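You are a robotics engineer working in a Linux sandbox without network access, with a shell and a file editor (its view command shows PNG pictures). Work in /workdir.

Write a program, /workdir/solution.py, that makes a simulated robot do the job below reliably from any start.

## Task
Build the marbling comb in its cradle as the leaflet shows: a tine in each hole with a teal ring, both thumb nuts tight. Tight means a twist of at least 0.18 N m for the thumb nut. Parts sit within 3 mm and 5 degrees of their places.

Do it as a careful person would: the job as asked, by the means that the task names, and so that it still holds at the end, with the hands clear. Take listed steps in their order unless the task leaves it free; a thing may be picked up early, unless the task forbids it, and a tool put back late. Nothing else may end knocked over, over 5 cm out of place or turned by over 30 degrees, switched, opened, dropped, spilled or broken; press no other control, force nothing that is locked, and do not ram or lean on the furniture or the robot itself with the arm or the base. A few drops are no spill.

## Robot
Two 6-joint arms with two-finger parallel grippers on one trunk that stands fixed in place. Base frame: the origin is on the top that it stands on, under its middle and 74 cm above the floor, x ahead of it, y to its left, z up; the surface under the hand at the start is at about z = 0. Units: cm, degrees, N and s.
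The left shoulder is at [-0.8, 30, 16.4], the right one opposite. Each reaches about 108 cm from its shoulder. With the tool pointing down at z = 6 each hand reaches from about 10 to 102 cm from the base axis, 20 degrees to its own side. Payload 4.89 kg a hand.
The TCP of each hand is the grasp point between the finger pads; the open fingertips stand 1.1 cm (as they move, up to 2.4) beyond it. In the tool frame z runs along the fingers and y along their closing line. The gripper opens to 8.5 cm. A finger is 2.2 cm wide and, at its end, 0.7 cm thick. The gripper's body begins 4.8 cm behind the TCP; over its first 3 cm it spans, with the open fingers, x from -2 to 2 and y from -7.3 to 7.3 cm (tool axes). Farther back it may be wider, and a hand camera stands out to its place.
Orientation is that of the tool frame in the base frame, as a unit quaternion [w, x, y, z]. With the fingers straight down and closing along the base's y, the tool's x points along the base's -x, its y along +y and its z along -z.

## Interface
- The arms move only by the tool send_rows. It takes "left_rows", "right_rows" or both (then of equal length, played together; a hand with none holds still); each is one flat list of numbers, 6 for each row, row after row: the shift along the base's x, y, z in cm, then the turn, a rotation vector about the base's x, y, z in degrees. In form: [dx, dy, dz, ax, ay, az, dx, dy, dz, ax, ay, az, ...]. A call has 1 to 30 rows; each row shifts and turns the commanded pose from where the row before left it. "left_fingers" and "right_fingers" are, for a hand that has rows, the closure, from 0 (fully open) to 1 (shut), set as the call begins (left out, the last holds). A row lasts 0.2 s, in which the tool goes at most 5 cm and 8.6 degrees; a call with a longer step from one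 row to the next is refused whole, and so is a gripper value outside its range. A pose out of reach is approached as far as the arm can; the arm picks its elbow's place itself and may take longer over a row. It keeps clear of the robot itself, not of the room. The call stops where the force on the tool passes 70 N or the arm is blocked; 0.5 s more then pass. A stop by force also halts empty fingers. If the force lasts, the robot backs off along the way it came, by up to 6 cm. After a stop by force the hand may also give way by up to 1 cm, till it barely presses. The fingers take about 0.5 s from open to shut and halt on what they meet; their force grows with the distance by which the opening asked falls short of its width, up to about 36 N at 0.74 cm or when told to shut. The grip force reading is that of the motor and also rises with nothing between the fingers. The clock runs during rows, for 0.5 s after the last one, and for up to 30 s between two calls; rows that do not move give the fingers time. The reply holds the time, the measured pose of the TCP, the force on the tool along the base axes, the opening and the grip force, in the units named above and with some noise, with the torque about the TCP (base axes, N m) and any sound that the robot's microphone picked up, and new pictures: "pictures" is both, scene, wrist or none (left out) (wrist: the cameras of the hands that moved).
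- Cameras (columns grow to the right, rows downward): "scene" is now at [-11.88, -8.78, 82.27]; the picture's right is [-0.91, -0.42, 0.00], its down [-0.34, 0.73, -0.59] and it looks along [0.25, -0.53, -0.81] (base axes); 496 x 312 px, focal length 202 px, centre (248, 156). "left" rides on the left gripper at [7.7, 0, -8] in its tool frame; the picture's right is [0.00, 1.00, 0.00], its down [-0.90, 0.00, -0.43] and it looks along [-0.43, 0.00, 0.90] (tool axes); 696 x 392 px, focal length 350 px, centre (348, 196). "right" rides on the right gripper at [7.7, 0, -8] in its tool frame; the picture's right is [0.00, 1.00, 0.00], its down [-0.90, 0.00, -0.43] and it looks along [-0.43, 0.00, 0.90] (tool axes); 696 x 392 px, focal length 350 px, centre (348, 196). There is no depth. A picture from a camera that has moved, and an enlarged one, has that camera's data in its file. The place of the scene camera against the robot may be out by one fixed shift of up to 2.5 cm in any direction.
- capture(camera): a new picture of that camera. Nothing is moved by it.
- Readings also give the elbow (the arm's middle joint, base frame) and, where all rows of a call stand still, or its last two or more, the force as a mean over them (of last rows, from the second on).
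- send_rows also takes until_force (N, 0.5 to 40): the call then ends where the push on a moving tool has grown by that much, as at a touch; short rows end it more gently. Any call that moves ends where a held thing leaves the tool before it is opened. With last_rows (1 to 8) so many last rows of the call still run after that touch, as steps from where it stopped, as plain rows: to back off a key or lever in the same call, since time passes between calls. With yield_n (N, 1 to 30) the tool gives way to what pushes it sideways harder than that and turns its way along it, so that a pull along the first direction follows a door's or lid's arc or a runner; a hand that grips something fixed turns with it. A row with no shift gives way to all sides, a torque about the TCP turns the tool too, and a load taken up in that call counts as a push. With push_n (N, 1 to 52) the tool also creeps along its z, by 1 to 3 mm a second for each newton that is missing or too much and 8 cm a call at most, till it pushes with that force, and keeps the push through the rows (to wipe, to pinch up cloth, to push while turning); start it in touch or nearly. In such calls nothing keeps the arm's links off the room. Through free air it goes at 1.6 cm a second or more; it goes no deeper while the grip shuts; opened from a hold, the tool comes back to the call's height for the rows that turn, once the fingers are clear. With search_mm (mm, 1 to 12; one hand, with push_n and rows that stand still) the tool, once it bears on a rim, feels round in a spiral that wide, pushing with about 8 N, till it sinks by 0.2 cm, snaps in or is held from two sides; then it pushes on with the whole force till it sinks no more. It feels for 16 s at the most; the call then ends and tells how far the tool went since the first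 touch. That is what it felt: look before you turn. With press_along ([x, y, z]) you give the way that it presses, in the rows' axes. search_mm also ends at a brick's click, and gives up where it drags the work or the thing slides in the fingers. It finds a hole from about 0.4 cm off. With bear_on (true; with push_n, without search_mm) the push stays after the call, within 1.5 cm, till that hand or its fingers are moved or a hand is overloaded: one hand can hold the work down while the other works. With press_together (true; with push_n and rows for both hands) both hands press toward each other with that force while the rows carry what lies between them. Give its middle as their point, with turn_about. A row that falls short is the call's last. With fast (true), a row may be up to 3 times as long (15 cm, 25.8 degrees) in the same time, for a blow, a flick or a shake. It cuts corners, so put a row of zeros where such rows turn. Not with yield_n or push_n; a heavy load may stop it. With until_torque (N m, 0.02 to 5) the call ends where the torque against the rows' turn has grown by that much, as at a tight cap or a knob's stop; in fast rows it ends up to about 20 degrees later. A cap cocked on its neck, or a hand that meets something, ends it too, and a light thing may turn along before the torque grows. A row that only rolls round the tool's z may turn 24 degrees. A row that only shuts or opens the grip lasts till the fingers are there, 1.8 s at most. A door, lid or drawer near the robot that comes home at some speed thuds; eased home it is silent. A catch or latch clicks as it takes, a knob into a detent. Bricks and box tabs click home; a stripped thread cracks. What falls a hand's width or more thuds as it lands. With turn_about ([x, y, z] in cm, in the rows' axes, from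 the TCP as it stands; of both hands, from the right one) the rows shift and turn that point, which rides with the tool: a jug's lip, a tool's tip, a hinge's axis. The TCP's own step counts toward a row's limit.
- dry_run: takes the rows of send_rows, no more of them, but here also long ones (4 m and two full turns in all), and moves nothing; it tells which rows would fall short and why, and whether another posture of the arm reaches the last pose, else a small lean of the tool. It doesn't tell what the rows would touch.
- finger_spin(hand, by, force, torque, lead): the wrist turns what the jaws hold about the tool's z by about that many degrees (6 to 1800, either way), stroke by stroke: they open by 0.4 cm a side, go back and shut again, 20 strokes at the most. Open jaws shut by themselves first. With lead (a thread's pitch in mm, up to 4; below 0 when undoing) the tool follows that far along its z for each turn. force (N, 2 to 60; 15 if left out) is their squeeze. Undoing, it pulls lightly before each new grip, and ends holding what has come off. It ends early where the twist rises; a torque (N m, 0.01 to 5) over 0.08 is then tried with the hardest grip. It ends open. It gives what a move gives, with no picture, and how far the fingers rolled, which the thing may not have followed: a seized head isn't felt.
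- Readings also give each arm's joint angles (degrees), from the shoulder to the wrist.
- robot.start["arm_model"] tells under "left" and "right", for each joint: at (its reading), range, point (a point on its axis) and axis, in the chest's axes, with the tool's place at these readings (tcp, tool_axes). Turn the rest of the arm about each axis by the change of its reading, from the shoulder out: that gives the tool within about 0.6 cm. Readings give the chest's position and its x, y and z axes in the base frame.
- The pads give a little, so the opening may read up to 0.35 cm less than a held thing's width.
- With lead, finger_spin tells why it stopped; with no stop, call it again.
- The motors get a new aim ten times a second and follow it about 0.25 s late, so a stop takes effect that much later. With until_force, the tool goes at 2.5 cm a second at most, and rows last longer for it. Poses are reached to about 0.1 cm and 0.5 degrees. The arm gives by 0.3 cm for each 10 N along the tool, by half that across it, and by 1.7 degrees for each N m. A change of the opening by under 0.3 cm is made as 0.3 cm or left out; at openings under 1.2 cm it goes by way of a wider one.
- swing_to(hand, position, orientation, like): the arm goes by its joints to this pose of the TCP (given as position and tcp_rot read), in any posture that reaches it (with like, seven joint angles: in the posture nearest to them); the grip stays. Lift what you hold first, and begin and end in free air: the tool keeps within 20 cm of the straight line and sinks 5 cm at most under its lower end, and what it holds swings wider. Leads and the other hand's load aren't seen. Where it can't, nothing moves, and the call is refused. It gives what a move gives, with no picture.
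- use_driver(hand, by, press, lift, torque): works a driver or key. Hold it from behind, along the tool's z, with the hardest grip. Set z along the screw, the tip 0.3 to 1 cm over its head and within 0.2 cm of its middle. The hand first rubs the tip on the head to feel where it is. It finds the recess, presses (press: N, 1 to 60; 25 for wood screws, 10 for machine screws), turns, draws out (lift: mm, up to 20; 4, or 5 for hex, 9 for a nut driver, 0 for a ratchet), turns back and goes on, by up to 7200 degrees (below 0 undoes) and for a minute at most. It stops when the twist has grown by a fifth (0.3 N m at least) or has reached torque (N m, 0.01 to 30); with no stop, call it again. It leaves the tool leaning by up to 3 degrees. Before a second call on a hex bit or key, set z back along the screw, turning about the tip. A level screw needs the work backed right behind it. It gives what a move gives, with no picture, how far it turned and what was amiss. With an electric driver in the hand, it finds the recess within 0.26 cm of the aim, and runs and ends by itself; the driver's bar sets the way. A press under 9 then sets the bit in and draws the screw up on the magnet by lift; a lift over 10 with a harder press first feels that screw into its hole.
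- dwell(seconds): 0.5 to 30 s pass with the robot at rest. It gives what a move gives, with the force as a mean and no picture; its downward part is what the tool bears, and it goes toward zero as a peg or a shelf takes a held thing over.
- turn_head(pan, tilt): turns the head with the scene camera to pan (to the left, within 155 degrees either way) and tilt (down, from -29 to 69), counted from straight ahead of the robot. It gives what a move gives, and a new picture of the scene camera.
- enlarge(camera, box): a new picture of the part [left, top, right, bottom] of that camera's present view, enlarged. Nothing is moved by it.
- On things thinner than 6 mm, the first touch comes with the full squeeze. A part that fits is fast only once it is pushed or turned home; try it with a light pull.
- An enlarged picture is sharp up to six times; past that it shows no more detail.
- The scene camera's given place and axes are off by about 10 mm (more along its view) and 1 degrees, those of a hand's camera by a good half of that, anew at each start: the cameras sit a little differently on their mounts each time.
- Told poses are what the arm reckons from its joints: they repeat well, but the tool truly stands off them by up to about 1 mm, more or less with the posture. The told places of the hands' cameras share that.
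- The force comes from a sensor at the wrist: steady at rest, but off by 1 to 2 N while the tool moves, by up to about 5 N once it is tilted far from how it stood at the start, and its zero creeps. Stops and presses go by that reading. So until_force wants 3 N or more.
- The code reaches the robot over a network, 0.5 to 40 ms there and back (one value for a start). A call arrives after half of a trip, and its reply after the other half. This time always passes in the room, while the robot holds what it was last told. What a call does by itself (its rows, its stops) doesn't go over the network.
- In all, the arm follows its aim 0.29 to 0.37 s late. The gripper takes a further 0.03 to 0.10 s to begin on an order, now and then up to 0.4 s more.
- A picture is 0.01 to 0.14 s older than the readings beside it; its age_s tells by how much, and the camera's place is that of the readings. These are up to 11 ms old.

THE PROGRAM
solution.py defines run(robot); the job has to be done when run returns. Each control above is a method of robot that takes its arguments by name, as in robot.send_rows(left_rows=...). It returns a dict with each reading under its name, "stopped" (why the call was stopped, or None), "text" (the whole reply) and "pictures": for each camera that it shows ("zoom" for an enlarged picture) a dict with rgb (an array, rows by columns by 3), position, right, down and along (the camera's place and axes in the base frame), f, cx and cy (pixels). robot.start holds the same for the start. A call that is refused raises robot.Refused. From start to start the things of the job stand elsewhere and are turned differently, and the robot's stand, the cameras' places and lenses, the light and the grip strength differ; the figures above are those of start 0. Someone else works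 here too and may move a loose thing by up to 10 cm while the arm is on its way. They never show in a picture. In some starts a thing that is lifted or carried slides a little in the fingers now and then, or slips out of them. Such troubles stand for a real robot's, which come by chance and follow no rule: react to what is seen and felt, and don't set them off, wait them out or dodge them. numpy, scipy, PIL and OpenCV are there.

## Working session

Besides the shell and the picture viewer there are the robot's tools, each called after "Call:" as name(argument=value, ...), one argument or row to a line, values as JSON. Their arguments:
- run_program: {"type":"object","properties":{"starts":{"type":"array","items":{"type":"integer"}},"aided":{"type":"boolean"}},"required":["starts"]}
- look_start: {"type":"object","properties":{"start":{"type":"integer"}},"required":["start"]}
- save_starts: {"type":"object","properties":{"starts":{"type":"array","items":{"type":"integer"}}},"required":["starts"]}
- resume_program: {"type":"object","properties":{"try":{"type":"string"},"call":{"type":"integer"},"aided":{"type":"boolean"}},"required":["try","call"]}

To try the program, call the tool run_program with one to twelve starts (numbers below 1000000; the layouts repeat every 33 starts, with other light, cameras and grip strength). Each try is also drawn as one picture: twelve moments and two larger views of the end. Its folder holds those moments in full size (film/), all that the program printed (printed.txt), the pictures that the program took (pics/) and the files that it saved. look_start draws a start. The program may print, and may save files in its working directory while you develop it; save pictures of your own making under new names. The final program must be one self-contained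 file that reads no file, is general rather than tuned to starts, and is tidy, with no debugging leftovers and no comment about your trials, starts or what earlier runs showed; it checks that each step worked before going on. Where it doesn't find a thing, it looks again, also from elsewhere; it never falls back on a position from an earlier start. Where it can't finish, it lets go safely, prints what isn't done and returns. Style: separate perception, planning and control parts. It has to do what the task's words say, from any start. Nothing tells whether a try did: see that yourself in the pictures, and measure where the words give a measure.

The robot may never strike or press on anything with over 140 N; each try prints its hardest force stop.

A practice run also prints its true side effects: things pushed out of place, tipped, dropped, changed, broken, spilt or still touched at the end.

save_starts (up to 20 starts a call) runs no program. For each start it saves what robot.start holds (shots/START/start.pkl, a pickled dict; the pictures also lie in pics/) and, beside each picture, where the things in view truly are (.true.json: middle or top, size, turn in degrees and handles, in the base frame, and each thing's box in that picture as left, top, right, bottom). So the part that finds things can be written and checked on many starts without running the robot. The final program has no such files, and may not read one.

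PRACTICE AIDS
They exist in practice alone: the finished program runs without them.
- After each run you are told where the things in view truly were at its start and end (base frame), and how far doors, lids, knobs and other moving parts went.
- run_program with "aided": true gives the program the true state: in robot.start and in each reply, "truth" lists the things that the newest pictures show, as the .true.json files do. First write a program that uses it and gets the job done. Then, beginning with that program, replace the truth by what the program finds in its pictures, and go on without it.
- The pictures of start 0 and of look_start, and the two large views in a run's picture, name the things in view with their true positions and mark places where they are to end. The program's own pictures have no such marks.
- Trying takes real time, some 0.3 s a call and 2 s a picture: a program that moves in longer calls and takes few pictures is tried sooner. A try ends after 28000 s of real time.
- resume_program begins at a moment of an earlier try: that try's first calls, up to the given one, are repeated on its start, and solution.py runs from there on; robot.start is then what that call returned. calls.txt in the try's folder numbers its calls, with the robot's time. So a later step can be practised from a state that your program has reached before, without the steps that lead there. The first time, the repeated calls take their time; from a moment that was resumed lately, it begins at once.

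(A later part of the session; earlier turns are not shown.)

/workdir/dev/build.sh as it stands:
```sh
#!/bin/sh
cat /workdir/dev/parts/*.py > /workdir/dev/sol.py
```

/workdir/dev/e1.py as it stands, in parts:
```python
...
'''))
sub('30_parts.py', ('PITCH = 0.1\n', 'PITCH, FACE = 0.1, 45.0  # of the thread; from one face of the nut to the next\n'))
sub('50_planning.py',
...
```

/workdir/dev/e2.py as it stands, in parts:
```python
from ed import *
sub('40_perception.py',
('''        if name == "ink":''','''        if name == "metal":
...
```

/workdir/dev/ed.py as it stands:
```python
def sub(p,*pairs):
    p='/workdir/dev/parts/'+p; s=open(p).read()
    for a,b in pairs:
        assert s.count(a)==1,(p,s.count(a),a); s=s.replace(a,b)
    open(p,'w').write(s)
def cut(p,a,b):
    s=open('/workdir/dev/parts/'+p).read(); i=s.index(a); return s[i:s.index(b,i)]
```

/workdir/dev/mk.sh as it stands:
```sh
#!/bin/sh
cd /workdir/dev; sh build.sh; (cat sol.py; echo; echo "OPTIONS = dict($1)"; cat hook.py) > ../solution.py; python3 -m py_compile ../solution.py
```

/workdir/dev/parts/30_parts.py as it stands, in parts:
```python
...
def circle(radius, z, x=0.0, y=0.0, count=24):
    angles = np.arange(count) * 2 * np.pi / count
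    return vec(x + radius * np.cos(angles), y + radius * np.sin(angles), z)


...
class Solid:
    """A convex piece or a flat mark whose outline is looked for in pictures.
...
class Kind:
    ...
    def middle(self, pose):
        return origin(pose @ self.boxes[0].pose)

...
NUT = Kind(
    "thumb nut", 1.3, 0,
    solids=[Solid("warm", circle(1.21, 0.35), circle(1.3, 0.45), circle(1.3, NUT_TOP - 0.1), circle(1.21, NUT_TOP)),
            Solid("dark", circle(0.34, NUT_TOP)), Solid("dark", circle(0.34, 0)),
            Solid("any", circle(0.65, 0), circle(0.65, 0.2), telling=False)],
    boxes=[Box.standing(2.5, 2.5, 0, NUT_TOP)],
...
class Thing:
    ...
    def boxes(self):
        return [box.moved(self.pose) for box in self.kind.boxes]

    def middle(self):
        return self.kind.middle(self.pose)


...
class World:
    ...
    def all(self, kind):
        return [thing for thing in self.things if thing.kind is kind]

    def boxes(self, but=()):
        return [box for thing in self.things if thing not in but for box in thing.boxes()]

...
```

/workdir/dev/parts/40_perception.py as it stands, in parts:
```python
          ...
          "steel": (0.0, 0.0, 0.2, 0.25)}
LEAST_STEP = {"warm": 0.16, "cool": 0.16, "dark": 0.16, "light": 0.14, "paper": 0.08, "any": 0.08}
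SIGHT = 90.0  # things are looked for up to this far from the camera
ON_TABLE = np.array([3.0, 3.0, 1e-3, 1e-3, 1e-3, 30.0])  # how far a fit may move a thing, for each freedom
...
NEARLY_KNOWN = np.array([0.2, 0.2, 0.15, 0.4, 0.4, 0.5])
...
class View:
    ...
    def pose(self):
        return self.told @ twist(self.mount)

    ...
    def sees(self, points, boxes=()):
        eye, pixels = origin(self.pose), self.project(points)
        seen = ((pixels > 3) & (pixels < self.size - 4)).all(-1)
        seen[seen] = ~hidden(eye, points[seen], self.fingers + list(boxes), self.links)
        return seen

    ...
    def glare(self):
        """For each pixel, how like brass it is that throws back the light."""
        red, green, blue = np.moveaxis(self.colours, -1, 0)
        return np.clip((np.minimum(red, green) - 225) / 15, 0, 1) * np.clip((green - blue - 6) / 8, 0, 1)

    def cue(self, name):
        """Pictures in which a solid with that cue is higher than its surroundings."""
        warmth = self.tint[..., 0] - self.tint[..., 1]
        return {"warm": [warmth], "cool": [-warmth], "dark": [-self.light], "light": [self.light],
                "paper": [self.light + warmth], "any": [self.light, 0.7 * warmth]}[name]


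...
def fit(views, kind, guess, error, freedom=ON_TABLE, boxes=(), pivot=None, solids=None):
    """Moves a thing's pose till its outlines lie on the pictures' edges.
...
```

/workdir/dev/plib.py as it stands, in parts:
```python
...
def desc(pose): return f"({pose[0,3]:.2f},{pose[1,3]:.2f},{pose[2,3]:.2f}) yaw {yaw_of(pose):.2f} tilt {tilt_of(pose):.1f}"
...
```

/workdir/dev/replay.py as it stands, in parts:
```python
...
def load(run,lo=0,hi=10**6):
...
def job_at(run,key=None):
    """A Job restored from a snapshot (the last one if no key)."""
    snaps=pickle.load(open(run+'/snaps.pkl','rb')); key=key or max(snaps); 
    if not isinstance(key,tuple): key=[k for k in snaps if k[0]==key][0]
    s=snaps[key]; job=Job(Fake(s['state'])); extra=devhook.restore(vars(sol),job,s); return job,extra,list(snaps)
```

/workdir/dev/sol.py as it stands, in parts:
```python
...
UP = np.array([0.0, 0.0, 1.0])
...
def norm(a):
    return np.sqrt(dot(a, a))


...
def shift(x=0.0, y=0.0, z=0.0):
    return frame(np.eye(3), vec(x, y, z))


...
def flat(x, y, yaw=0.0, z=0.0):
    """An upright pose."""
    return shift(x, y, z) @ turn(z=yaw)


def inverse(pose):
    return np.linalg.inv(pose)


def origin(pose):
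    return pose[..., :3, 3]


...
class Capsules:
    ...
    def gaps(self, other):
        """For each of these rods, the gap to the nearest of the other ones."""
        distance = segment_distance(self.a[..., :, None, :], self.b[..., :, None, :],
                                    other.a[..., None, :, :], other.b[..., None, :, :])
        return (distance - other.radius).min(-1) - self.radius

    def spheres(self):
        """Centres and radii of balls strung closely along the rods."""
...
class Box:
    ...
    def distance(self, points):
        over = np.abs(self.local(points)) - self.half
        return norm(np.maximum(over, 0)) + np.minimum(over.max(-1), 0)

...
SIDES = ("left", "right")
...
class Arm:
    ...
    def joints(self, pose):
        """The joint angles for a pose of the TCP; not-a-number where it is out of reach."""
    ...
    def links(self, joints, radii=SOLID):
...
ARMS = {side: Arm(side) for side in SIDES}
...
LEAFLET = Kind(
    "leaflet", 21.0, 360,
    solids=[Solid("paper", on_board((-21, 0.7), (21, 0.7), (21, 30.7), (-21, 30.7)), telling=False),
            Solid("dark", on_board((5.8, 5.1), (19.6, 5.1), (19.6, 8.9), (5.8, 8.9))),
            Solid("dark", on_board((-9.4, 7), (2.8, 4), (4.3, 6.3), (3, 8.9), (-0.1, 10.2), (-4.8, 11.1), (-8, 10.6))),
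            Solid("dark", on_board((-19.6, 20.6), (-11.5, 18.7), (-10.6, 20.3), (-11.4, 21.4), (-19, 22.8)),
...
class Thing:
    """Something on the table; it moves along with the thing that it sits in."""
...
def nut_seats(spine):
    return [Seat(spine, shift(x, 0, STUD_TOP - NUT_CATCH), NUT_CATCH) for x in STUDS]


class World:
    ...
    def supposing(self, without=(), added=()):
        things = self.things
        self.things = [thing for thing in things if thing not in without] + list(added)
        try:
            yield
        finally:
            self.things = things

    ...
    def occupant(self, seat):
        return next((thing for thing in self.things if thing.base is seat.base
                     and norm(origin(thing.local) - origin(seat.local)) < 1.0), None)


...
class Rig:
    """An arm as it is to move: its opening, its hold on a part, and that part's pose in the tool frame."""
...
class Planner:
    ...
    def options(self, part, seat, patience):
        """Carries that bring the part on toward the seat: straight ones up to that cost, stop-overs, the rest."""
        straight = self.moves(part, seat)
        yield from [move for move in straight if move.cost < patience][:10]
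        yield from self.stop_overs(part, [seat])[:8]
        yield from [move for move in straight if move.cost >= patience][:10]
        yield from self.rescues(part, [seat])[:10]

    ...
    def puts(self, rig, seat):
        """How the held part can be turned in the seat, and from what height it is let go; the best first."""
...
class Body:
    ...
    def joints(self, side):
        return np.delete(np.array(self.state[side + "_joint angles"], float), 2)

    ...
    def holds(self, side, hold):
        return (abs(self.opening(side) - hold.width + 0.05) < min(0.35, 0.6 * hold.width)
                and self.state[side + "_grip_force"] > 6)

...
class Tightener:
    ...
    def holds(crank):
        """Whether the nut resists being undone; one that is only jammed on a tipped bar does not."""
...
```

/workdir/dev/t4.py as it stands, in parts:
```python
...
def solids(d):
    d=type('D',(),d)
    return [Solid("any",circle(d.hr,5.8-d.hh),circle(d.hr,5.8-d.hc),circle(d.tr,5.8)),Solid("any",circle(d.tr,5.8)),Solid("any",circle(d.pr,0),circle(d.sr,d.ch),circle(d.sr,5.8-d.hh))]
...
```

```bash
cd /workdir/dev; python3 - <<'E'
from ed import *
sub('40_perception.py',('''        warmth = self.tint[..., 0] - self.tint[..., 1]
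''','''        warmth = self.tint[..., 0] - self.tint[..., 1]
        if name == "golden":
            return [warmth + 0.6 * self.glare()]
'''),('{"warm": 0.16,','{"warm": 0.16, "golden": 0.16,'))
sub('30_parts.py',('''    solids=[Solid("warm", circle(1.21, 0.35),''','''    solids=[Solid("golden", circle(1.21, 0.35),'''))
E
sh build.sh; cat > t77.py <<'E'
from replay import *
import sys
def both(v,g,e,fr,boxes=()):
    r=[]
    for cue in ('warm','golden'):
        NUT.solids[0].cue=cue; r.append(fit([v],NUT,g,e,fr,boxes))
    return r
for run in sorted(glob.glob(sys.argv[1])):
    try: job,extra,keys=job_at(run)
    except Exception as e: continue
    out=[]; n=0
    for k in keys:
        job,extra,_=job_at(run,k); W=job.world
        if k[1]=='screw' or k[1]=='carry' and extra[0].kind is NUT:
            body,views,_=load(run,k[0],k[0]+12)
            for s in SIDES: body.mounts[s][:]=job.body.mounts[s]
            for v in views:
                for t in W.all(NUT):
                    if v.sees(t.middle()[None]+UP,W.boxes(but=[t]))[0]:
                        a,b=both(v,t.pose,0.4,ON_TABLE if t.base is None else NEARLY_KNOWN,W.boxes(but=[t])); n+=1
                        d=norm(origin(a.pose)-origin(b.pose))
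                        if abs(a.shown-b.shown)>0.04 or d>0.03: out.append((v.name[:3],t.base is None,round(float(a.shown),2),round(float(b.shown),2),round(float(d),2)))
    print(run[-12:],n,out,flush=True)
E
python3 t77.py '/workdir/runs/069_*' > /tmp/g1.txt & python3 t77.py '/workdir/runs/067_*' > /tmp/g2.txt; wait; cat /tmp/g1.txt /tmp/g2.txt; python3 t75.py | tail -5
```

```text
069_start543 29 []
069_start561 28 []
069_start564 20 []
069_start567 18 []
069_start570 22 []
069_start573 19 []
069_start576 22 []
069_start579 28 []
069_start582 24 []
069_start585 32 []
069_start588 0 []
069_start591 20 []
067_start520 20 []
067_start521 22 []
067_start522 16 []
067_start523 46 []
067_start524 34 []
067_start525 25 []
067_start526 20 []
067_start527 20 []
067_start528 25 []
067_start537 18 []
067_start543 0 []
067_start548 10 []
018_right [ 21.7 -82.3   0. ] 0.8057236072283883 0.8 0.7142857142857143 0.04081632653061228
030_right [ 20.4 -82.3   0. ] 0.9469149110345558 0.825 0.6428571428571429 0.04339285714285714
030_right [ 28.2 -58.1   0. ] 0.5926011799003357 0.375 0.6428571428571429 -0.1425765306122449
093_right [ 20.4 -81.9   0. ] 0.8976590035818333 1.0 0.6896551724137931 0.13317479191438766
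134_right [ 20.9 -81.9   0. ] 0.7866181341581978 1.0 0.6896551724137931 0.13317479191438766
```

```bash
cd /workdir/dev; cat > t78.py <<'E'
from replay import *
import time
run='/workdir/runs/069_start579'
job,extra,keys=job_at(run)
for k in [k for k in keys if k[1]=='carry'][-2:]:
    job,extra,_=job_at(run,k); W,P=job.world,job.planner; nut=extra[0]
    seat=[s for s in nut_seats(job.spine) if not W.occupant(s)][0]
    t=time.time(); other=Thing(LEAFLET,flat(52.4,45,-90))
    for m in list(islice(P.options(nut,seat,8),3)):
        arm=ARMS[m.side]; gaps=[]
        with W.supposing(without=[nut]): turned,fall=P.puts(Rig(m.side,m.hold.width,m.hold,inverse(m.grip)),m.seat)[0]
        for tool in (nut.pose@m.grip,m.seat.pose@turned@m.grip):
            j=arm.joints(tool@shift(z=-9)); cs,rs=arm.links(j)[arm.WRIST].spheres(); gaps.append(round(min((b.distance(cs)-rs).min() for b in other.boxes())))
        print(k,round(m.cost,1),m.side,NUT.holds.index(m.hold),desc(m.seat.pose),gaps)
    print(time.time()-t)
E
python3 t78.py; sh mk.sh ""
```

```text
(642, 'carry') 6.0 left 1 (34.00,1.13,1.30) yaw 90.00 tilt 90.0 [36, 40]
(642, 'carry') 6.0 left 1 (34.00,1.13,1.30) yaw 90.00 tilt 90.0 [36, 40]
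(642, 'carry') 7.1 left 1 (35.56,-0.75,1.30) yaw 60.00 tilt 90.0 [23, 38]
144.65748119354248
(666, 'carry') 4.2 left 0 (20.49,-51.45,9.00) yaw 89.93 tilt 0.0 [33, 39]
(666, 'carry') 4.8 left 0 (20.49,-51.45,9.00) yaw 89.93 tilt 0.0 [31, 33]
(666, 'carry') 5.0 right 0 (20.49,-51.45,9.00) yaw 89.93 tilt 0.0 [41, 53]
0.11426496505737305
```

Call:
run_program(
  starts=[595,598,601,604,607,610,613,616,619,622,625,617],
)

```text
start 595: the program ran to its end; ended at 1513 s after 921 calls; force stops 0; side effects: none; picture: runs/070_start595/film.png
truly, at the start (base frame, cm): comb spine middle [22.8, -18.0, 2.4], turned 179.0 degrees; comb tine middle [28.2, -4.1, 3.3], turned -57.0 degrees; comb tine middle [30.2, -7.5, 3.3], turned -57.0 degrees; comb tine middle [32.3, -10.9, 3.3], turned -57.0 degrees; comb tine middle [22.8, -65.1, 3.3], turned -54.0 degrees; comb tine middle [25.3, -68.3, 3.3], turned -54.0 degrees; comb tine middle [27.8, -71.4, 3.3], turned -54.0 degrees; comb handle bar middle [35.2, -65.5, 1.8], turned 92.0 degrees; thumb nut middle [15.6, -8.2, 0.7], turned -101.0 degrees; thumb nut middle [31.7, -36.4, 0.7], turned -18.0 degrees; tine holder middle [30.2, -7.5, 1.4], turned -59.0 degrees; walnut bow tie middle [34.0, 9.5, 0.7], turned 8.0 degrees; walnut bow tie middle [28.5, 9.5, 0.7], turned 3.0 degrees; tine holder middle [25.3, -68.3, 1.4], turned -52.0 degrees; walnut bow tie middle [23.0, 9.5, 0.7], turned -6.0 degrees; comb leaflet middle [53.4, -39.0, 13.3], turned -94.0 degrees
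truly, at the end (base frame, cm): comb spine middle [20.5, -41.0, 7.2], turned 90.0 degrees; comb handle bar middle [20.5, -41.0, 9.0], turned 90.0 degrees; thumb nut middle [20.5, -30.6, 9.1], turned -53.0 degrees; thumb nut middle [20.4, -51.4, 9.1], turned -108.0 degrees; frame leaflet middle [51.9, 45.0, 13.3], turned -90.0 degrees; walnut bow tie middle [34.0, 9.5, 0.7], turned 8.0 degrees; short frame bar middle [23.0, 19.1, 0.9], turned -3.0 degrees; walnut bow tie middle [28.5, 9.5, 0.7], turned 3.0 degrees
[159] Trying again, as the spine is not where it was.
[921] The comb is built and both nuts are tight.
[921] END 1513.2 cpu 80

start 598: the program ran to its end; ended at 1721 s after 1024 calls; force stops 0; side effects: none; picture: runs/070_start598/film.png
truly, at the start (base frame, cm): comb spine middle [27.0, -16.1, 2.4], turned 14.0 degrees; comb handle bar middle [53.1, -68.4, 1.8], turned -123.0 degrees; thumb nut middle [31.5, -1.7, 0.7], turned -112.0 degrees; thumb nut middle [31.0, -53.9, 0.7], turned 147.0 degrees; tine holder middle [21.4, -2.3, 1.4], turned -86.0 degrees; comb leaflet middle [53.2, -27.2, 13.3], turned -96.0 degrees; walnut bow tie middle [34.0, 14.5, 0.7], turned 8.0 degrees; walnut bow tie middle [28.5, 14.5, 0.7], turned 3.0 degrees; walnut bow tie middle [23.0, 14.5, 0.7], turned -6.0 degrees; tine holder middle [22.2, -66.5, 1.4], turned -65.0 degrees; walnut bow tie middle [17.5, 14.5, 0.7], turned 4.0 degrees; short frame bar middle [23.0, 24.1, 0.9], turned -3.0 degrees
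truly, at the end (base frame, cm): comb spine middle [20.5, -36.0, 7.2], turned -90.0 degrees; comb handle bar middle [20.4, -35.9, 9.0], turned 90.0 degrees; thumb nut middle [20.5, -25.6, 9.1], turned 33.0 degrees; thumb nut middle [20.4, -46.4, 9.1], turned -151.0 degrees; frame leaflet middle [51.9, 50.0, 13.3], turned -90.0 degrees; walnut bow tie middle [28.5, 14.5, 0.7], turned 3.0 degrees; short frame bar middle [23.0, 32.1, 0.9], turned 3.0 degrees; short frame bar middle [23.0, 24.1, 0.9], turned -3.0 degrees; walnut bow tie middle [23.0, 14.5, 0.7], turned -6.0 degrees
[417] A step failed, as the left hand falls short of its aim.
[786] A step failed, as a nut does not hold.
[1024] The comb is built and both nuts are tight.
[1024] END 1720.6 cpu 66

start 601: the program ran to its end; ended at 1382 s after 849 calls; force stops 0; side effects: none; picture: runs/070_start601/film.png
truly, at the start (base frame, cm): comb spine middle [33.2, -44.5, 2.4], turned 111.0 degrees; comb tine middle [30.7, -63.1, 3.3], turned -105.0 degrees; comb tine middle [29.8, -67.0, 3.3], turned -105.0 degrees; comb tine middle [28.9, -70.9, 3.3], turned -105.0 degrees; comb handle bar middle [12.7, -70.7, 1.8], turned 128.0 degrees; thumb nut middle [41.2, -68.5, 0.7], turned -62.0 degrees; comb leaflet middle [54.1, -27.6, 13.3], turned -89.0 degrees; tine holder middle [33.5, -8.7, 1.4], turned -82.0 degrees; tine holder middle [29.8, -67.0, 1.4], turned -103.0 degrees; walnut bow tie middle [34.0, 14.5, 0.7], turned 8.0 degrees; walnut bow tie middle [28.5, 14.5, 0.7], turned 3.0 degrees
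truly, at the end (base frame, cm): comb spine middle [20.5, -36.0, 7.2], turned 90.0 degrees; comb handle bar middle [20.5, -36.0, 9.0], turned -90.0 degrees; thumb nut middle [20.4, -46.4, 9.1], turned 56.0 degrees; thumb nut middle [20.5, -25.6, 9.0], turned -128.0 degrees; frame leaflet middle [51.9, 50.0, 13.3], turned -90.0 degrees; walnut bow tie middle [34.0, 14.5, 0.7], turned 8.0 degrees; walnut bow tie middle [28.5, 14.5, 0.7], turned 3.0 degrees; walnut bow tie middle [23.0, 14.5, 0.7], turned -6.0 degrees
[346] Trying again, as the part slipped from the left hand.
[637] A step failed, as the left hand falls short of its aim.
[849] The comb is built and both nuts are tight.
[849] END 1382.3 cpu 73

start 604: the program ran to its end; ended at 1486 s after 960 calls; force stops 0; side effects: none; picture: runs/070_start604/film.png
truly, at the start (base frame, cm): comb spine middle [33.3, -29.3, 2.4], turned -60.0 degrees; comb tine middle [16.0, -74.1, 3.3], turned -95.0 degrees; comb tine middle [15.9, -78.1, 3.3], turned -95.0 degrees; comb handle bar middle [30.0, -55.1, 1.8], turned 72.0 degrees; thumb nut middle [27.1, 4.9, 0.7], turned 30.0 degrees; thumb nut middle [41.3, -75.8, 0.7], turned -120.0 degrees; tine holder middle [16.1, -74.1, 1.4], turned -93.0 degrees
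truly, at the end (base frame, cm): comb spine middle [20.5, -41.0, 7.2], turned -90.0 degrees; comb handle bar middle [20.5, -41.0, 9.0], turned 89.0 degrees; thumb nut middle [20.4, -51.4, 9.1], turned 176.0 degrees; thumb nut middle [20.5, -30.6, 9.1], turned -133.0 degrees; frame leaflet middle [51.9, 45.0, 13.3], turned -90.0 degrees
[172] Trying again, as the part slipped from the left hand.
[960] The comb is built and both nuts are tight.
[960] END 1485.9 cpu 78

start 607: the program ran to its end; ended at 3485 s after 2099 calls; force stops 0; side effects: none; picture: runs/070_start607/film.png
truly, at the start (base frame, cm): comb spine middle [6.5, -23.7, 2.4], turned -161.0 degrees; comb handle bar middle [31.6, -54.8, 1.8], turned 76.0 degrees; thumb nut middle [34.4, -33.3, 0.7], turned -137.0 degrees; thumb nut middle [9.2, -53.3, 0.7], turned 158.0 degrees; tine holder middle [22.8, -6.3, 1.4], turned -101.0 degrees; walnut bow tie middle [34.0, 9.5, 0.7], turned 8.0 degrees; walnut bow tie middle [28.5, 9.5, 0.7], turned 3.0 degrees; tine holder middle [15.3, -77.6, 1.4], turned -56.0 degrees; short frame bar middle [23.0, 19.1, 0.9], turned -3.0 degrees
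truly, at the end (base frame, cm): comb spine middle [20.5, -41.0, 7.2], turned -90.0 degrees; comb handle bar middle [31.6, -54.8, 1.8], turned 76.0 degrees; thumb nut middle [34.4, -33.3, 0.7], turned -137.0 degrees; frame leaflet middle [51.9, 45.0, 13.3], turned -90.0 degrees; short frame bar middle [23.0, 27.1, 0.9], turned 3.0 degrees; short frame bar middle [23.0, 19.1, 0.9], turned -3.0 degrees
[228] Trying again, as the tine holder is not where it was.
[364] Trying again, as the fingers missed the tine.
[873] A step failed, as the tine was not found again.
[1260] A step failed, as the tine was not found again.
[1693] A step failed, as the tine was not found again.
[2097] A step failed, as the tine was not found again.
[2099] Not done: set the tines, lay the handle bar, start the nuts, tighten the nuts.
[2099] END 3485.1 cpu 1041

start 610: the program ran to its end; ended at 1561 s after 1001 calls; force stops 0; side effects: none; picture: runs/070_start610/film.png
truly, at the start (base frame, cm): comb spine middle [20.3, -20.5, 2.4], turned 9.0 degrees; comb tine middle [13.3, -64.3, 3.3], turned -94.0 degrees; comb tine middle [13.1, -68.3, 3.3], turned -94.0 degrees; comb tine middle [13.0, -72.3, 3.3], turned -94.0 degrees; comb handle bar middle [42.0, -81.6, 1.8], turned 70.0 degrees; thumb nut middle [28.3, -61.2, 0.7], turned -3.0 degrees; tine holder middle [29.2, -8.1, 1.4], turned -58.0 degrees; tine holder middle [13.1, -68.3, 1.4], turned -92.0 degrees; comb leaflet middle [55.1, -46.7, 13.3], turned -89.0 degrees
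truly, at the end (base frame, cm): comb spine middle [20.5, -41.0, 7.2], turned 90.0 degrees; comb tine middle [19.6, -33.4, 4.3], turned -78.0 degrees; comb handle bar middle [20.6, -40.9, 9.0], turned -90.0 degrees; thumb nut middle [20.5, -51.4, 9.1], turned 62.0 degrees; thumb nut middle [20.5, -30.6, 9.1], turned 132.0 degrees; frame leaflet middle [51.9, 45.0, 13.3], turned -90.0 degrees; short frame bar middle [23.0, 27.1, 0.9], turned 3.0 degrees; short frame bar middle [23.0, 19.1, 0.9], turned -3.0 degrees
[43] Trying again, as the fingers missed the handle bar.
[1001] The comb is built and both nuts are tight.
[1001] END 1561.2 cpu 92

start 613: the program ran to its end; ended at 1608 s after 1004 calls; force stops 0; side effects: none; picture: runs/070_start613/film.png
truly, at the start (base frame, cm): comb spine middle [13.9, -27.6, 2.4], turned 2.0 degrees; comb tine middle [38.9, -74.4, 3.3], turned -127.0 degrees; comb tine middle [36.5, -77.6, 3.3], turned -127.0 degrees; comb tine middle [34.3, -80.9, 3.3], turned -127.0 degrees; comb handle bar middle [39.8, -94.3, 1.8], turned 17.0 degrees; thumb nut middle [37.7, -27.0, 0.7], turned 131.0 degrees; thumb nut middle [34.8, -46.1, 0.7], turned 33.0 degrees; comb leaflet middle [52.0, -37.2, 13.3], turned -92.0 degrees; walnut bow tie middle [34.0, 4.5, 0.7], turned 8.0 degrees; tine holder middle [36.6, -77.7, 1.4], turned -125.0 degrees; tine holder middle [15.4, -14.2, 1.4], turned -83.0 degrees; short frame bar middle [23.0, 14.1, 0.9], turned -3.0 degrees
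truly, at the end (base frame, cm): comb spine middle [20.5, -46.0, 7.2], turned -90.0 degrees; comb handle bar middle [20.5, -46.0, 9.0], turned 90.0 degrees; thumb nut middle [20.5, -35.6, 9.1], turned 35.0 degrees; thumb nut middle [20.5, -56.4, 9.1], turned 34.0 degrees; frame leaflet middle [51.9, 40.0, 13.3], turned -90.0 degrees; short frame bar middle [23.0, 22.1, 0.9], turned 3.0 degrees; short frame bar middle [23.0, 14.1, 0.9], turned -3.0 degrees
[421] Trying again, as the handle bar is not where it was.
[1004] The comb is built and both nuts are tight.
[1004] END 1608.4 cpu 96

start 616: the program ran to its end; ended at 1482 s after 929 calls; force stops 0; side effects: none; picture: runs/070_start616/film.png
truly, at the start (base frame, cm): comb spine middle [33.7, -33.3, 2.4], turned -59.0 degrees; comb tine middle [35.1, -4.8, 3.3], turned -127.0 degrees; comb tine middle [32.6, -7.9, 3.3], turned -127.0 degrees; comb tine middle [30.0, -11.0, 3.3], turned -127.0 degrees; comb tine middle [16.4, -65.4, 3.3], turned -85.0 degrees; comb tine middle [16.7, -69.5, 3.3], turned -85.0 degrees; comb tine middle [17.3, -73.4, 3.3], turned -85.0 degrees; comb handle bar middle [35.1, -75.0, 1.8], turned 69.0 degrees; thumb nut middle [12.6, -9.2, 0.7], turned 84.0 degrees; thumb nut middle [33.6, -51.0, 0.7], turned 31.0 degrees; tine holder middle [32.5, -7.8, 1.4], turned -129.0 degrees; walnut bow tie middle [34.0, 9.5, 0.7], turned 8.0 degrees; walnut bow tie middle [28.5, 9.5, 0.7], turned 3.0 degrees; walnut bow tie middle [23.0, 9.5, 0.7], turned -6.0 degrees; tine holder middle [16.8, -69.5, 1.4], turned -83.0 degrees; walnut bow tie middle [17.5, 9.5, 0.7], turned 4.0 degrees
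truly, at the end (base frame, cm): comb spine middle [20.5, -41.1, 7.2], turned -90.0 degrees; comb handle bar middle [20.5, -41.0, 9.0], turned -90.0 degrees; thumb nut middle [20.5, -30.7, 9.1], turned 65.0 degrees; thumb nut middle [20.5, -51.5, 9.1], turned 14.0 degrees; frame leaflet middle [51.9, 45.0, 13.3], turned -90.0 degrees; short frame bar middle [23.0, 27.1, 0.9], turned 3.0 degrees; short frame bar middle [23.0, 19.1, 0.9], turned -3.0 degrees; walnut bow tie middle [28.5, 9.5, 0.7], turned 3.0 degrees
[38] Trying again, as the handle bar is not where it was.
[929] The comb is built and both nuts are tight.
[929] END 1482.3 cpu 89

start 619: the program ran to its end; ended at 1661 s after 1071 calls; force stops 0; side effects: none; picture: runs/070_start619/film.png
truly, at the start (base frame, cm): comb spine middle [23.9, -16.0, 2.4], turned -7.0 degrees; comb tine middle [18.9, 1.6, 3.3], turned -127.0 degrees; comb tine middle [16.4, -1.5, 3.3], turned -127.0 degrees; comb tine middle [13.9, -4.6, 3.3], turned -127.0 degrees; comb handle bar middle [20.5, -61.6, 1.8], turned 19.0 degrees; thumb nut middle [37.3, -27.9, 0.7], turned -131.0 degrees; thumb nut middle [36.4, -48.8, 0.7], turned 112.0 degrees; tine holder middle [18.0, -76.6, 1.4], turned -56.0 degrees; walnut bow tie middle [34.0, 9.5, 0.7], turned 8.0 degrees; walnut bow tie middle [28.5, 9.5, 0.7], turned 3.0 degrees; walnut bow tie middle [23.0, 9.5, 0.7], turned -6.0 degrees; tine holder middle [16.3, -1.4, 1.4], turned -129.0 degrees; comb leaflet middle [53.4, -28.8, 13.3], turned -94.0 degrees; short frame bar middle [23.0, 19.1, 0.9], turned -3.0 degrees
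truly, at the end (base frame, cm): comb spine middle [20.5, -41.0, 7.2], turned -90.0 degrees; comb handle bar middle [20.5, -41.0, 9.0], turned -90.0 degrees; thumb nut middle [20.5, -30.6, 9.1], turned 122.0 degrees; thumb nut middle [20.4, -51.4, 9.1], turned 178.0 degrees; frame leaflet middle [51.9, 45.0, 13.3], turned -90.0 degrees; walnut bow tie middle [34.0, 9.5, 0.7], turned 8.0 degrees; walnut bow tie middle [28.5, 9.5, 0.7], turned 3.0 degrees
[44] Trying again, as the handle bar is not where it was.
[75] Trying again, as the part slipped from the right hand.
[101] Trying again, as the fingers met something on their way to the handle bar.
[268] Trying again, as the part slipped from the left hand.
[293] Trying again, as the part slipped from the left hand.
[1071] The comb is built and both nuts are tight.
[1071] END 1661.5 cpu 135

start 622: the program ran to its end; ended at 827 s after 604 calls; force stops 0; side effects: none; picture: runs/070_start622/film.png
truly, at the start (base frame, cm): comb spine middle [31.3, -38.9, 2.4], turned -90.0 degrees; comb tine middle [19.5, -71.4, 3.3], turned -74.0 degrees; comb tine middle [20.6, -75.2, 3.3], turned -74.0 degrees; comb tine middle [21.9, -79.0, 3.3], turned -74.0 degrees; comb handle bar middle [47.8, -68.6, 1.8], turned -58.0 degrees; thumb nut middle [10.3, -22.9, 0.7], turned 129.0 degrees; thumb nut middle [29.9, -57.3, 0.7], turned 35.0 degrees; comb leaflet middle [47.0, -30.0, 13.3], turned -93.0 degrees; walnut bow tie middle [34.0, 9.5, 0.7], turned 8.0 degrees; tine holder middle [25.7, -9.1, 1.4], turned -100.0 degrees; walnut bow tie middle [28.5, 9.5, 0.7], turned 3.0 degrees; tine holder middle [20.7, -75.2, 1.4], turned -72.0 degrees; walnut bow tie middle [23.0, 9.5, 0.7],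 turned -6.0 degrees; walnut bow tie middle [17.5, 9.5, 0.7], turned 4.0 degrees; short frame bar middle [23.0, 19.1, 0.9], turned -3.0 degrees
truly, at the end (base frame, cm): comb spine middle [20.5, -41.0, 7.2], turned -90.0 degrees; comb tine middle [21.4, -42.5, 4.3], turned 22.0 degrees; comb tine middle [19.6, -33.5, 4.3], turned -59.0 degrees; comb tine middle [21.4, -36.5, 4.3], turned -106.0 degrees; comb tine middle [19.5, -45.5, 4.3], turned -17.0 degrees; comb tine middle [19.6, -39.5, 4.3], turned -150.0 degrees; comb tine middle [21.4, -48.5, 4.3], turned -49.0 degrees; comb handle bar middle [44.9, -60.3, 1.8], turned -13.0 degrees; thumb nut middle [10.3, -22.9, 0.7], turned 129.0 degrees; thumb nut middle [21.9, -20.0, 0.7], turned 111.0 degrees; frame leaflet middle [51.9, 45.0, 13.3], turned -90.0 degrees; short frame bar middle [23.0, 27.1, 0.9], turned 3.0 degrees; walnut bow tie middle [34.0, 9.5, 0.7], turned 8.0 degrees; short frame bar middle [23.0, 19.1, 0.9], turned -3.0 degrees; walnut bow tie middle [28.5, 9.5, 0.7], turned 3.0 degrees
[282] Trying again, as the tine holder is not where it was.
[580] Trying again, as the part slipped from the right hand.
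[602] A step failed, as no hand can carry the handle bar.
[602] A step failed, as no hand can carry the handle bar.
[602] A step failed, as no hand can carry the handle bar.
[602] A step failed, as no hand can carry the handle bar.
[604] Not done: lay the handle bar, start the nuts, tighten the nuts.
[604] END 826.9 cpu 126

start 625: the program ran to its end; ended at 2062 s after 1391 calls; force stops 0; side effects: none; picture: runs/070_start625/film.png
truly, at the start (base frame, cm): comb spine middle [32.5, -33.6, 2.4], turned -104.0 degrees; comb tine middle [14.9, -68.2, 3.3], turned -123.0 degrees; comb tine middle [12.7, -71.6, 3.3], turned -123.0 degrees; comb tine middle [10.7, -75.1, 3.3], turned -123.0 degrees; comb handle bar middle [30.1, -86.6, 1.8], turned -104.0 degrees; thumb nut middle [14.8, -5.7, 0.7], turned 19.0 degrees; thumb nut middle [26.0, -56.1, 0.7], turned 82.0 degrees; tine holder middle [12.8, -71.6, 1.4], turned -121.0 degrees; short frame bar middle [23.0, 14.1, 0.9], turned -3.0 degrees; tine holder middle [14.9, -22.6, 1.4], turned -70.0 degrees; short frame bar middle [23.0, 22.1, 0.9], turned 3.0 degrees
truly, at the end (base frame, cm): comb spine middle [20.5, -46.0, 7.2], turned -90.0 degrees; comb handle bar middle [20.5, -46.0, 9.0], turned -90.0 degrees; thumb nut middle [20.4, -35.6, 9.1], turned -49.0 degrees; thumb nut middle [20.5, -56.4, 9.1], turned 113.0 degrees; frame leaflet middle [51.9, 40.0, 13.3], turned -90.0 degrees; short frame bar middle [23.0, 22.1, 0.9], turned 3.0 degrees; short frame bar middle [23.0, 14.1, 0.9], turned -3.0 degrees
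[253] Trying again, as the part slipped from the left hand.
[541] Trying again, as the part slipped from the left hand.
[1391] The comb is built and both nuts are tight.
[1391] END 2061.7 cpu 144

start 617: the simulator could not run this start; take another
```

```bash
cd /workdir/dev; R=../runs/070_start607; grep -n "carry\|drag\|Trying\|failed\|located\|lead " $R/trace.txt | head -40 | cut -c1-150; n=$(grep -n "fingers missed the tine" $R/trace.txt | cut -d: -f1); sed -n "$((n-32)),$((n+12))p" $R/trace.txt | grep -v "dry_run$" | cut -c1-200
```

```text
49:## 105 carry thumb nut right 0 7.7 [  9.2 -53.3   0. ] [ 32. -24.   0.]
87:## 144 carry tine right 0 6.6 [ 17.6 -80.9   0.4] [ 25.4 -18.6   0.1]
133:## 188 carry tine right 0 9.8 [ 15.3 -77.7   0.4] [ 21.4 -21.4   0.1]
179:## 228 carry tine right 0 9.4 [ 13.1 -74.3   0.4] [ 27.4 -40.6   0.1]
227:## 273 carry spine left 0 3.1 [  6.5 -23.8   0. ] [ 20.5 -41.    4.8]
265:## 309 carry tine left 0 0.6 [ 22.1 -10.2   0.4] [ 21.4 -36.5   1.4]
308:## 343 carry tine left 0 0.7 [22.8 -6.3  0.4] [ 19.6 -33.5   1.4]
311:## Trying again, as the tine holder is not where it was.
317:##    lead [22.3 -6.   1.4] 0.81
373:##    lead [21.  21.   1.4] 0.53
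402:##    lead [22.3 -9.   1.4] 0.5
412:##    located [22.87 -6.31  1.4 ] 0.0
421:## 504 carry tine left 0 0.6 [22.9 -6.3  0.4] [ 19.6 -33.5   1.4]
466:## 544 carry tine left 0 0.8 [ 22.1 -10.2   0.4] [ 21.4 -42.5   1.4]
481:## Trying again, as the fingers missed the tine.
517:##    lead [ 44.1 -20.7   0.7] 0.59
529:##    lead [ 43.9 -24.2   0.7] 0.59
551:##    lead [ 43.4 -34.2   0.7] 0.67
563:##    lead [ 43.5 -31.2   0.7] 0.65
580:##    lead [26.7 -0.8  3.5] 0.59
597:##    lead [30.9  1.5  0.7] 0.54
612:##    lead [ 43.  -39.8   0.7] 0.51
624:##    lead [21.9 -2.6  3.5] 0.51
647:##    lead [ 42.8 -46.4   0.7] 0.49
662:##    lead [24.  -2.   3.5] 0.48
681:##    lead [ 43.8 -26.8   0.7] 0.48
693:##    lead [42.2 24.6  0.7] 0.47
712:##    lead [ 61.4 -19.2   0.7] 0.47
724:##    lead [ 42.9 -43.5   0.7] 0.47
742:##    lead [ 21.8 -21.2   0.7] 0.72
761:##    lead [26.1 -4.4  3.5] 0.55
773:##    lead [ 26.2 -23.    0.7] 0.51
785:##    located [ 26.06 -23.98   0.74] 83.5
786:##    lead [  5.8 -19.    0.7] 0.47
806:##    lead [ 47.8 -18.4   0.7] 0.46
826:##    lead [ 43.2 -36.3   0.7] 0.45
841:##    lead [ 30.9 -55.    4.3] 0.48
860:##    lead [46.9 40.9  0.7] 0.43
861:##    lead [ 28.4 -54.3   0.7] 0.43
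878:##    lead [ 21.6 -29.7   6.9] 0.44
345 523.7 capture
346 523.7 enlarge
##    held 0.93 0.75 [ 0.01 -0.   -0.01 -0.01  0.01  0.  ]
##    base 1.0 0.37 [-0.01 -0.01 -0.01  0.01 -0.   -0.02]
347 525.2 send_rows l n1 d[0.08 0.01 -0.01 -0.1 -0.15 0.18]  p[19.63 -33.45 14.8] F[-0.6 0.1 0.3] T[-0.03 -0.11 0.0] o1.16 g28.9 
348 526.0 send_rows l n1 d[-0.09 -0.01 -0.01 -0.1 -0.15 0.02]  p[19.48 -33.46 14.79] F[0.6 0.1 1.0] T[-0.02 0.08 -0.01] o1.16 g29.0 
349 526.9 send_rows l n1 d[0.06 -0.0 0.0 0.16 0.38 0.18]  p[19.5 -33.45 14.78] F[0.2 0.4 0.8] T[-0.07 0.03 -0.02] o1.16 g28.5 
350 533.4 send_rows l n29 d[0.04 -0.01 -5.84 -0.1 -0.15 -0.46] {'until_force': 4.0} p[19.61 -33.46 8.92] F[-0.6 0.2 0.5] T[-0.04 -0.09 0.0] o1.16 g29.2 
##    lowered 0.0 0.0 -0.02 [-0.6  0.2  0.5]
351 534.5 send_rows l n1 d[0.0 0.0 0.0 0.0 0.0 0.0] {'left_fingers': 0.72} p[19.61 -33.46 8.92] F[-0.3 0.2 0.3] T[-0.03 -0.05 0.01] o2.36 g0.1 
352 536.9 send_rows l n9 d[-0.01 0.01 9.0 0.0 0.0 0.0]  p[19.6 -33.47 17.98] F[0.5 0.7 0.5] T[-0.1 0.06 -0.01] o2.36 g0.0 
353 536.9 capture
##    base 1.0 0.61 [ 0.04 -0.05 -0.03 -0.19 -0.21  0.15]
##    tine? 1.0 1.0 0.4
356 543.9 send_rows l n17 d[0.77 22.08 -1.45 -2.83 -16.02 108.83]  p[20.39 -11.35 16.46] F[-1.0 0.1 1.3] T[-0.04 -0.12 -0.03] o2.36 g0.0 
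## 544 carry tine left 0 0.8 [ 22.1 -10.2   0.4] [ 21.4 -42.5   1.4]
357 543.9 capture
##    refit tine holder 0.95 1.0 [-0.01 -0.    0.    0.   -0.    0.17]
##    base 0.95 1.0 [-0.   -0.   -0.    0.08 -0.01  0.02]
##    tine? 0.0 0.0 -0.04
358 545.7 send_rows l n5 d[0.67 0.4 -3.85 -0.02 -0.14 0.35]  p[21.02 -10.95 12.59] F[-1.2 -0.3 1.7] T[0.0 -0.11 -0.02] o2.36 g0.1 
359 545.7 capture
##    refit tine holder 0.96 0.86 [ 0.04 -0.04  0.    0.   -0.   -0.02]
##    base 0.96 0.82 [ 0.   -0.   -0.01  0.11 -0.02  0.03]
##    tine? 0.14 0.0 -0.05
360 548.6 send_rows l n6 d[0.94 0.55 -4.87 -0.06 -0.29 0.21] {'until_force': 7} p[21.98 -10.36 7.74] F[-1.3 0.2 1.4] T[-0.05 -0.15 -0.03] o2.36 g0.1 
361 549.5 send_rows l n1 d[-0.02 -0.04 -0.02 -0.26 0.5 -0.26]  p[21.92 -10.43 7.75] F[-1.1 -0.1 1.5] T[0.01 -0.11 -0.02] o2.36 g0.0 
362 550.4 send_rows l n1 d[0.04 0.03 -0.03 0.21 0.16 -0.21]  p[21.92 -10.43 7.75] F[-1.2 0.2 0.7] T[-0.05 -0.15 -0.04] o2.36 g0.1 
363 551.2 send_rows l n1 d[0.04 0.03 -0.03 -0.06 -0.29 0.21]  p[21.97 -10.33 7.63] F[-1.0 0.6 0.9] T[-0.1 -0.12 -0.03] o2.36 g0.0 
364 552.3 send_rows l n1 d[0.0 0.0 0.0 0.0 0.0 0.0] {'left_fingers': 1.0} p[22.07 -10.4 7.74] F[-0.9 0.6 1.3] T[-0.09 -0.1 -0.04] o0.0 g23.4 
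## Trying again, as the fingers missed the tine.
365 553.4 send_rows l n1 d[0.0 0.0 0.0 0.0 0.0 0.0] {'left_fingers': 0.72} p[22.07 -10.39 7.73] F[-0.7 0.4 1.3] T[-0.09 -0.07 -0.04] o2.4 g0.0 
366 555.9 send_rows l n9 d[-1.55 -1.09 8.8 0.0 0.0 0.0]  p[20.49 -11.48 16.51] F[-1.1 0.4 0.3] T[-0.06 -0.14 -0.05] o2.4 g0.1 
368 557.5 send_rows l n4 d[-2.75 -1.31 2.26 -0.82 1.41 -4.75]  p[17.7 -12.77 18.76] F[-0.7 1.4 -0.4] T[-0.19 -0.08 -0.06] o2.4 g0.1 
369 557.5 capture
##    base 0.96 0.95 [-0.04  0.04  0.   -0.04  0.05  0.01]
##    tine? 0.08 0.0 -0.05
371 561.4 send_rows l n11 d[3.89 -6.36 1.97 0.31 0.58 60.32]  p[21.57 -19.13 20.67] F[-1.3 0.2 0.6] T[-0.06 -0.21 -0.07] o2.4 g0.0 
372 561.4 capture
374 568.3 send_rows l n19 d[2.5 9.86 2.28 -19.66 48.04 -112.0]  p[24.07 -9.23 23.01] F[0.4 -1.8 -1.6] T[0.27 0.05 -0.16] o2.4 g0.0 
```

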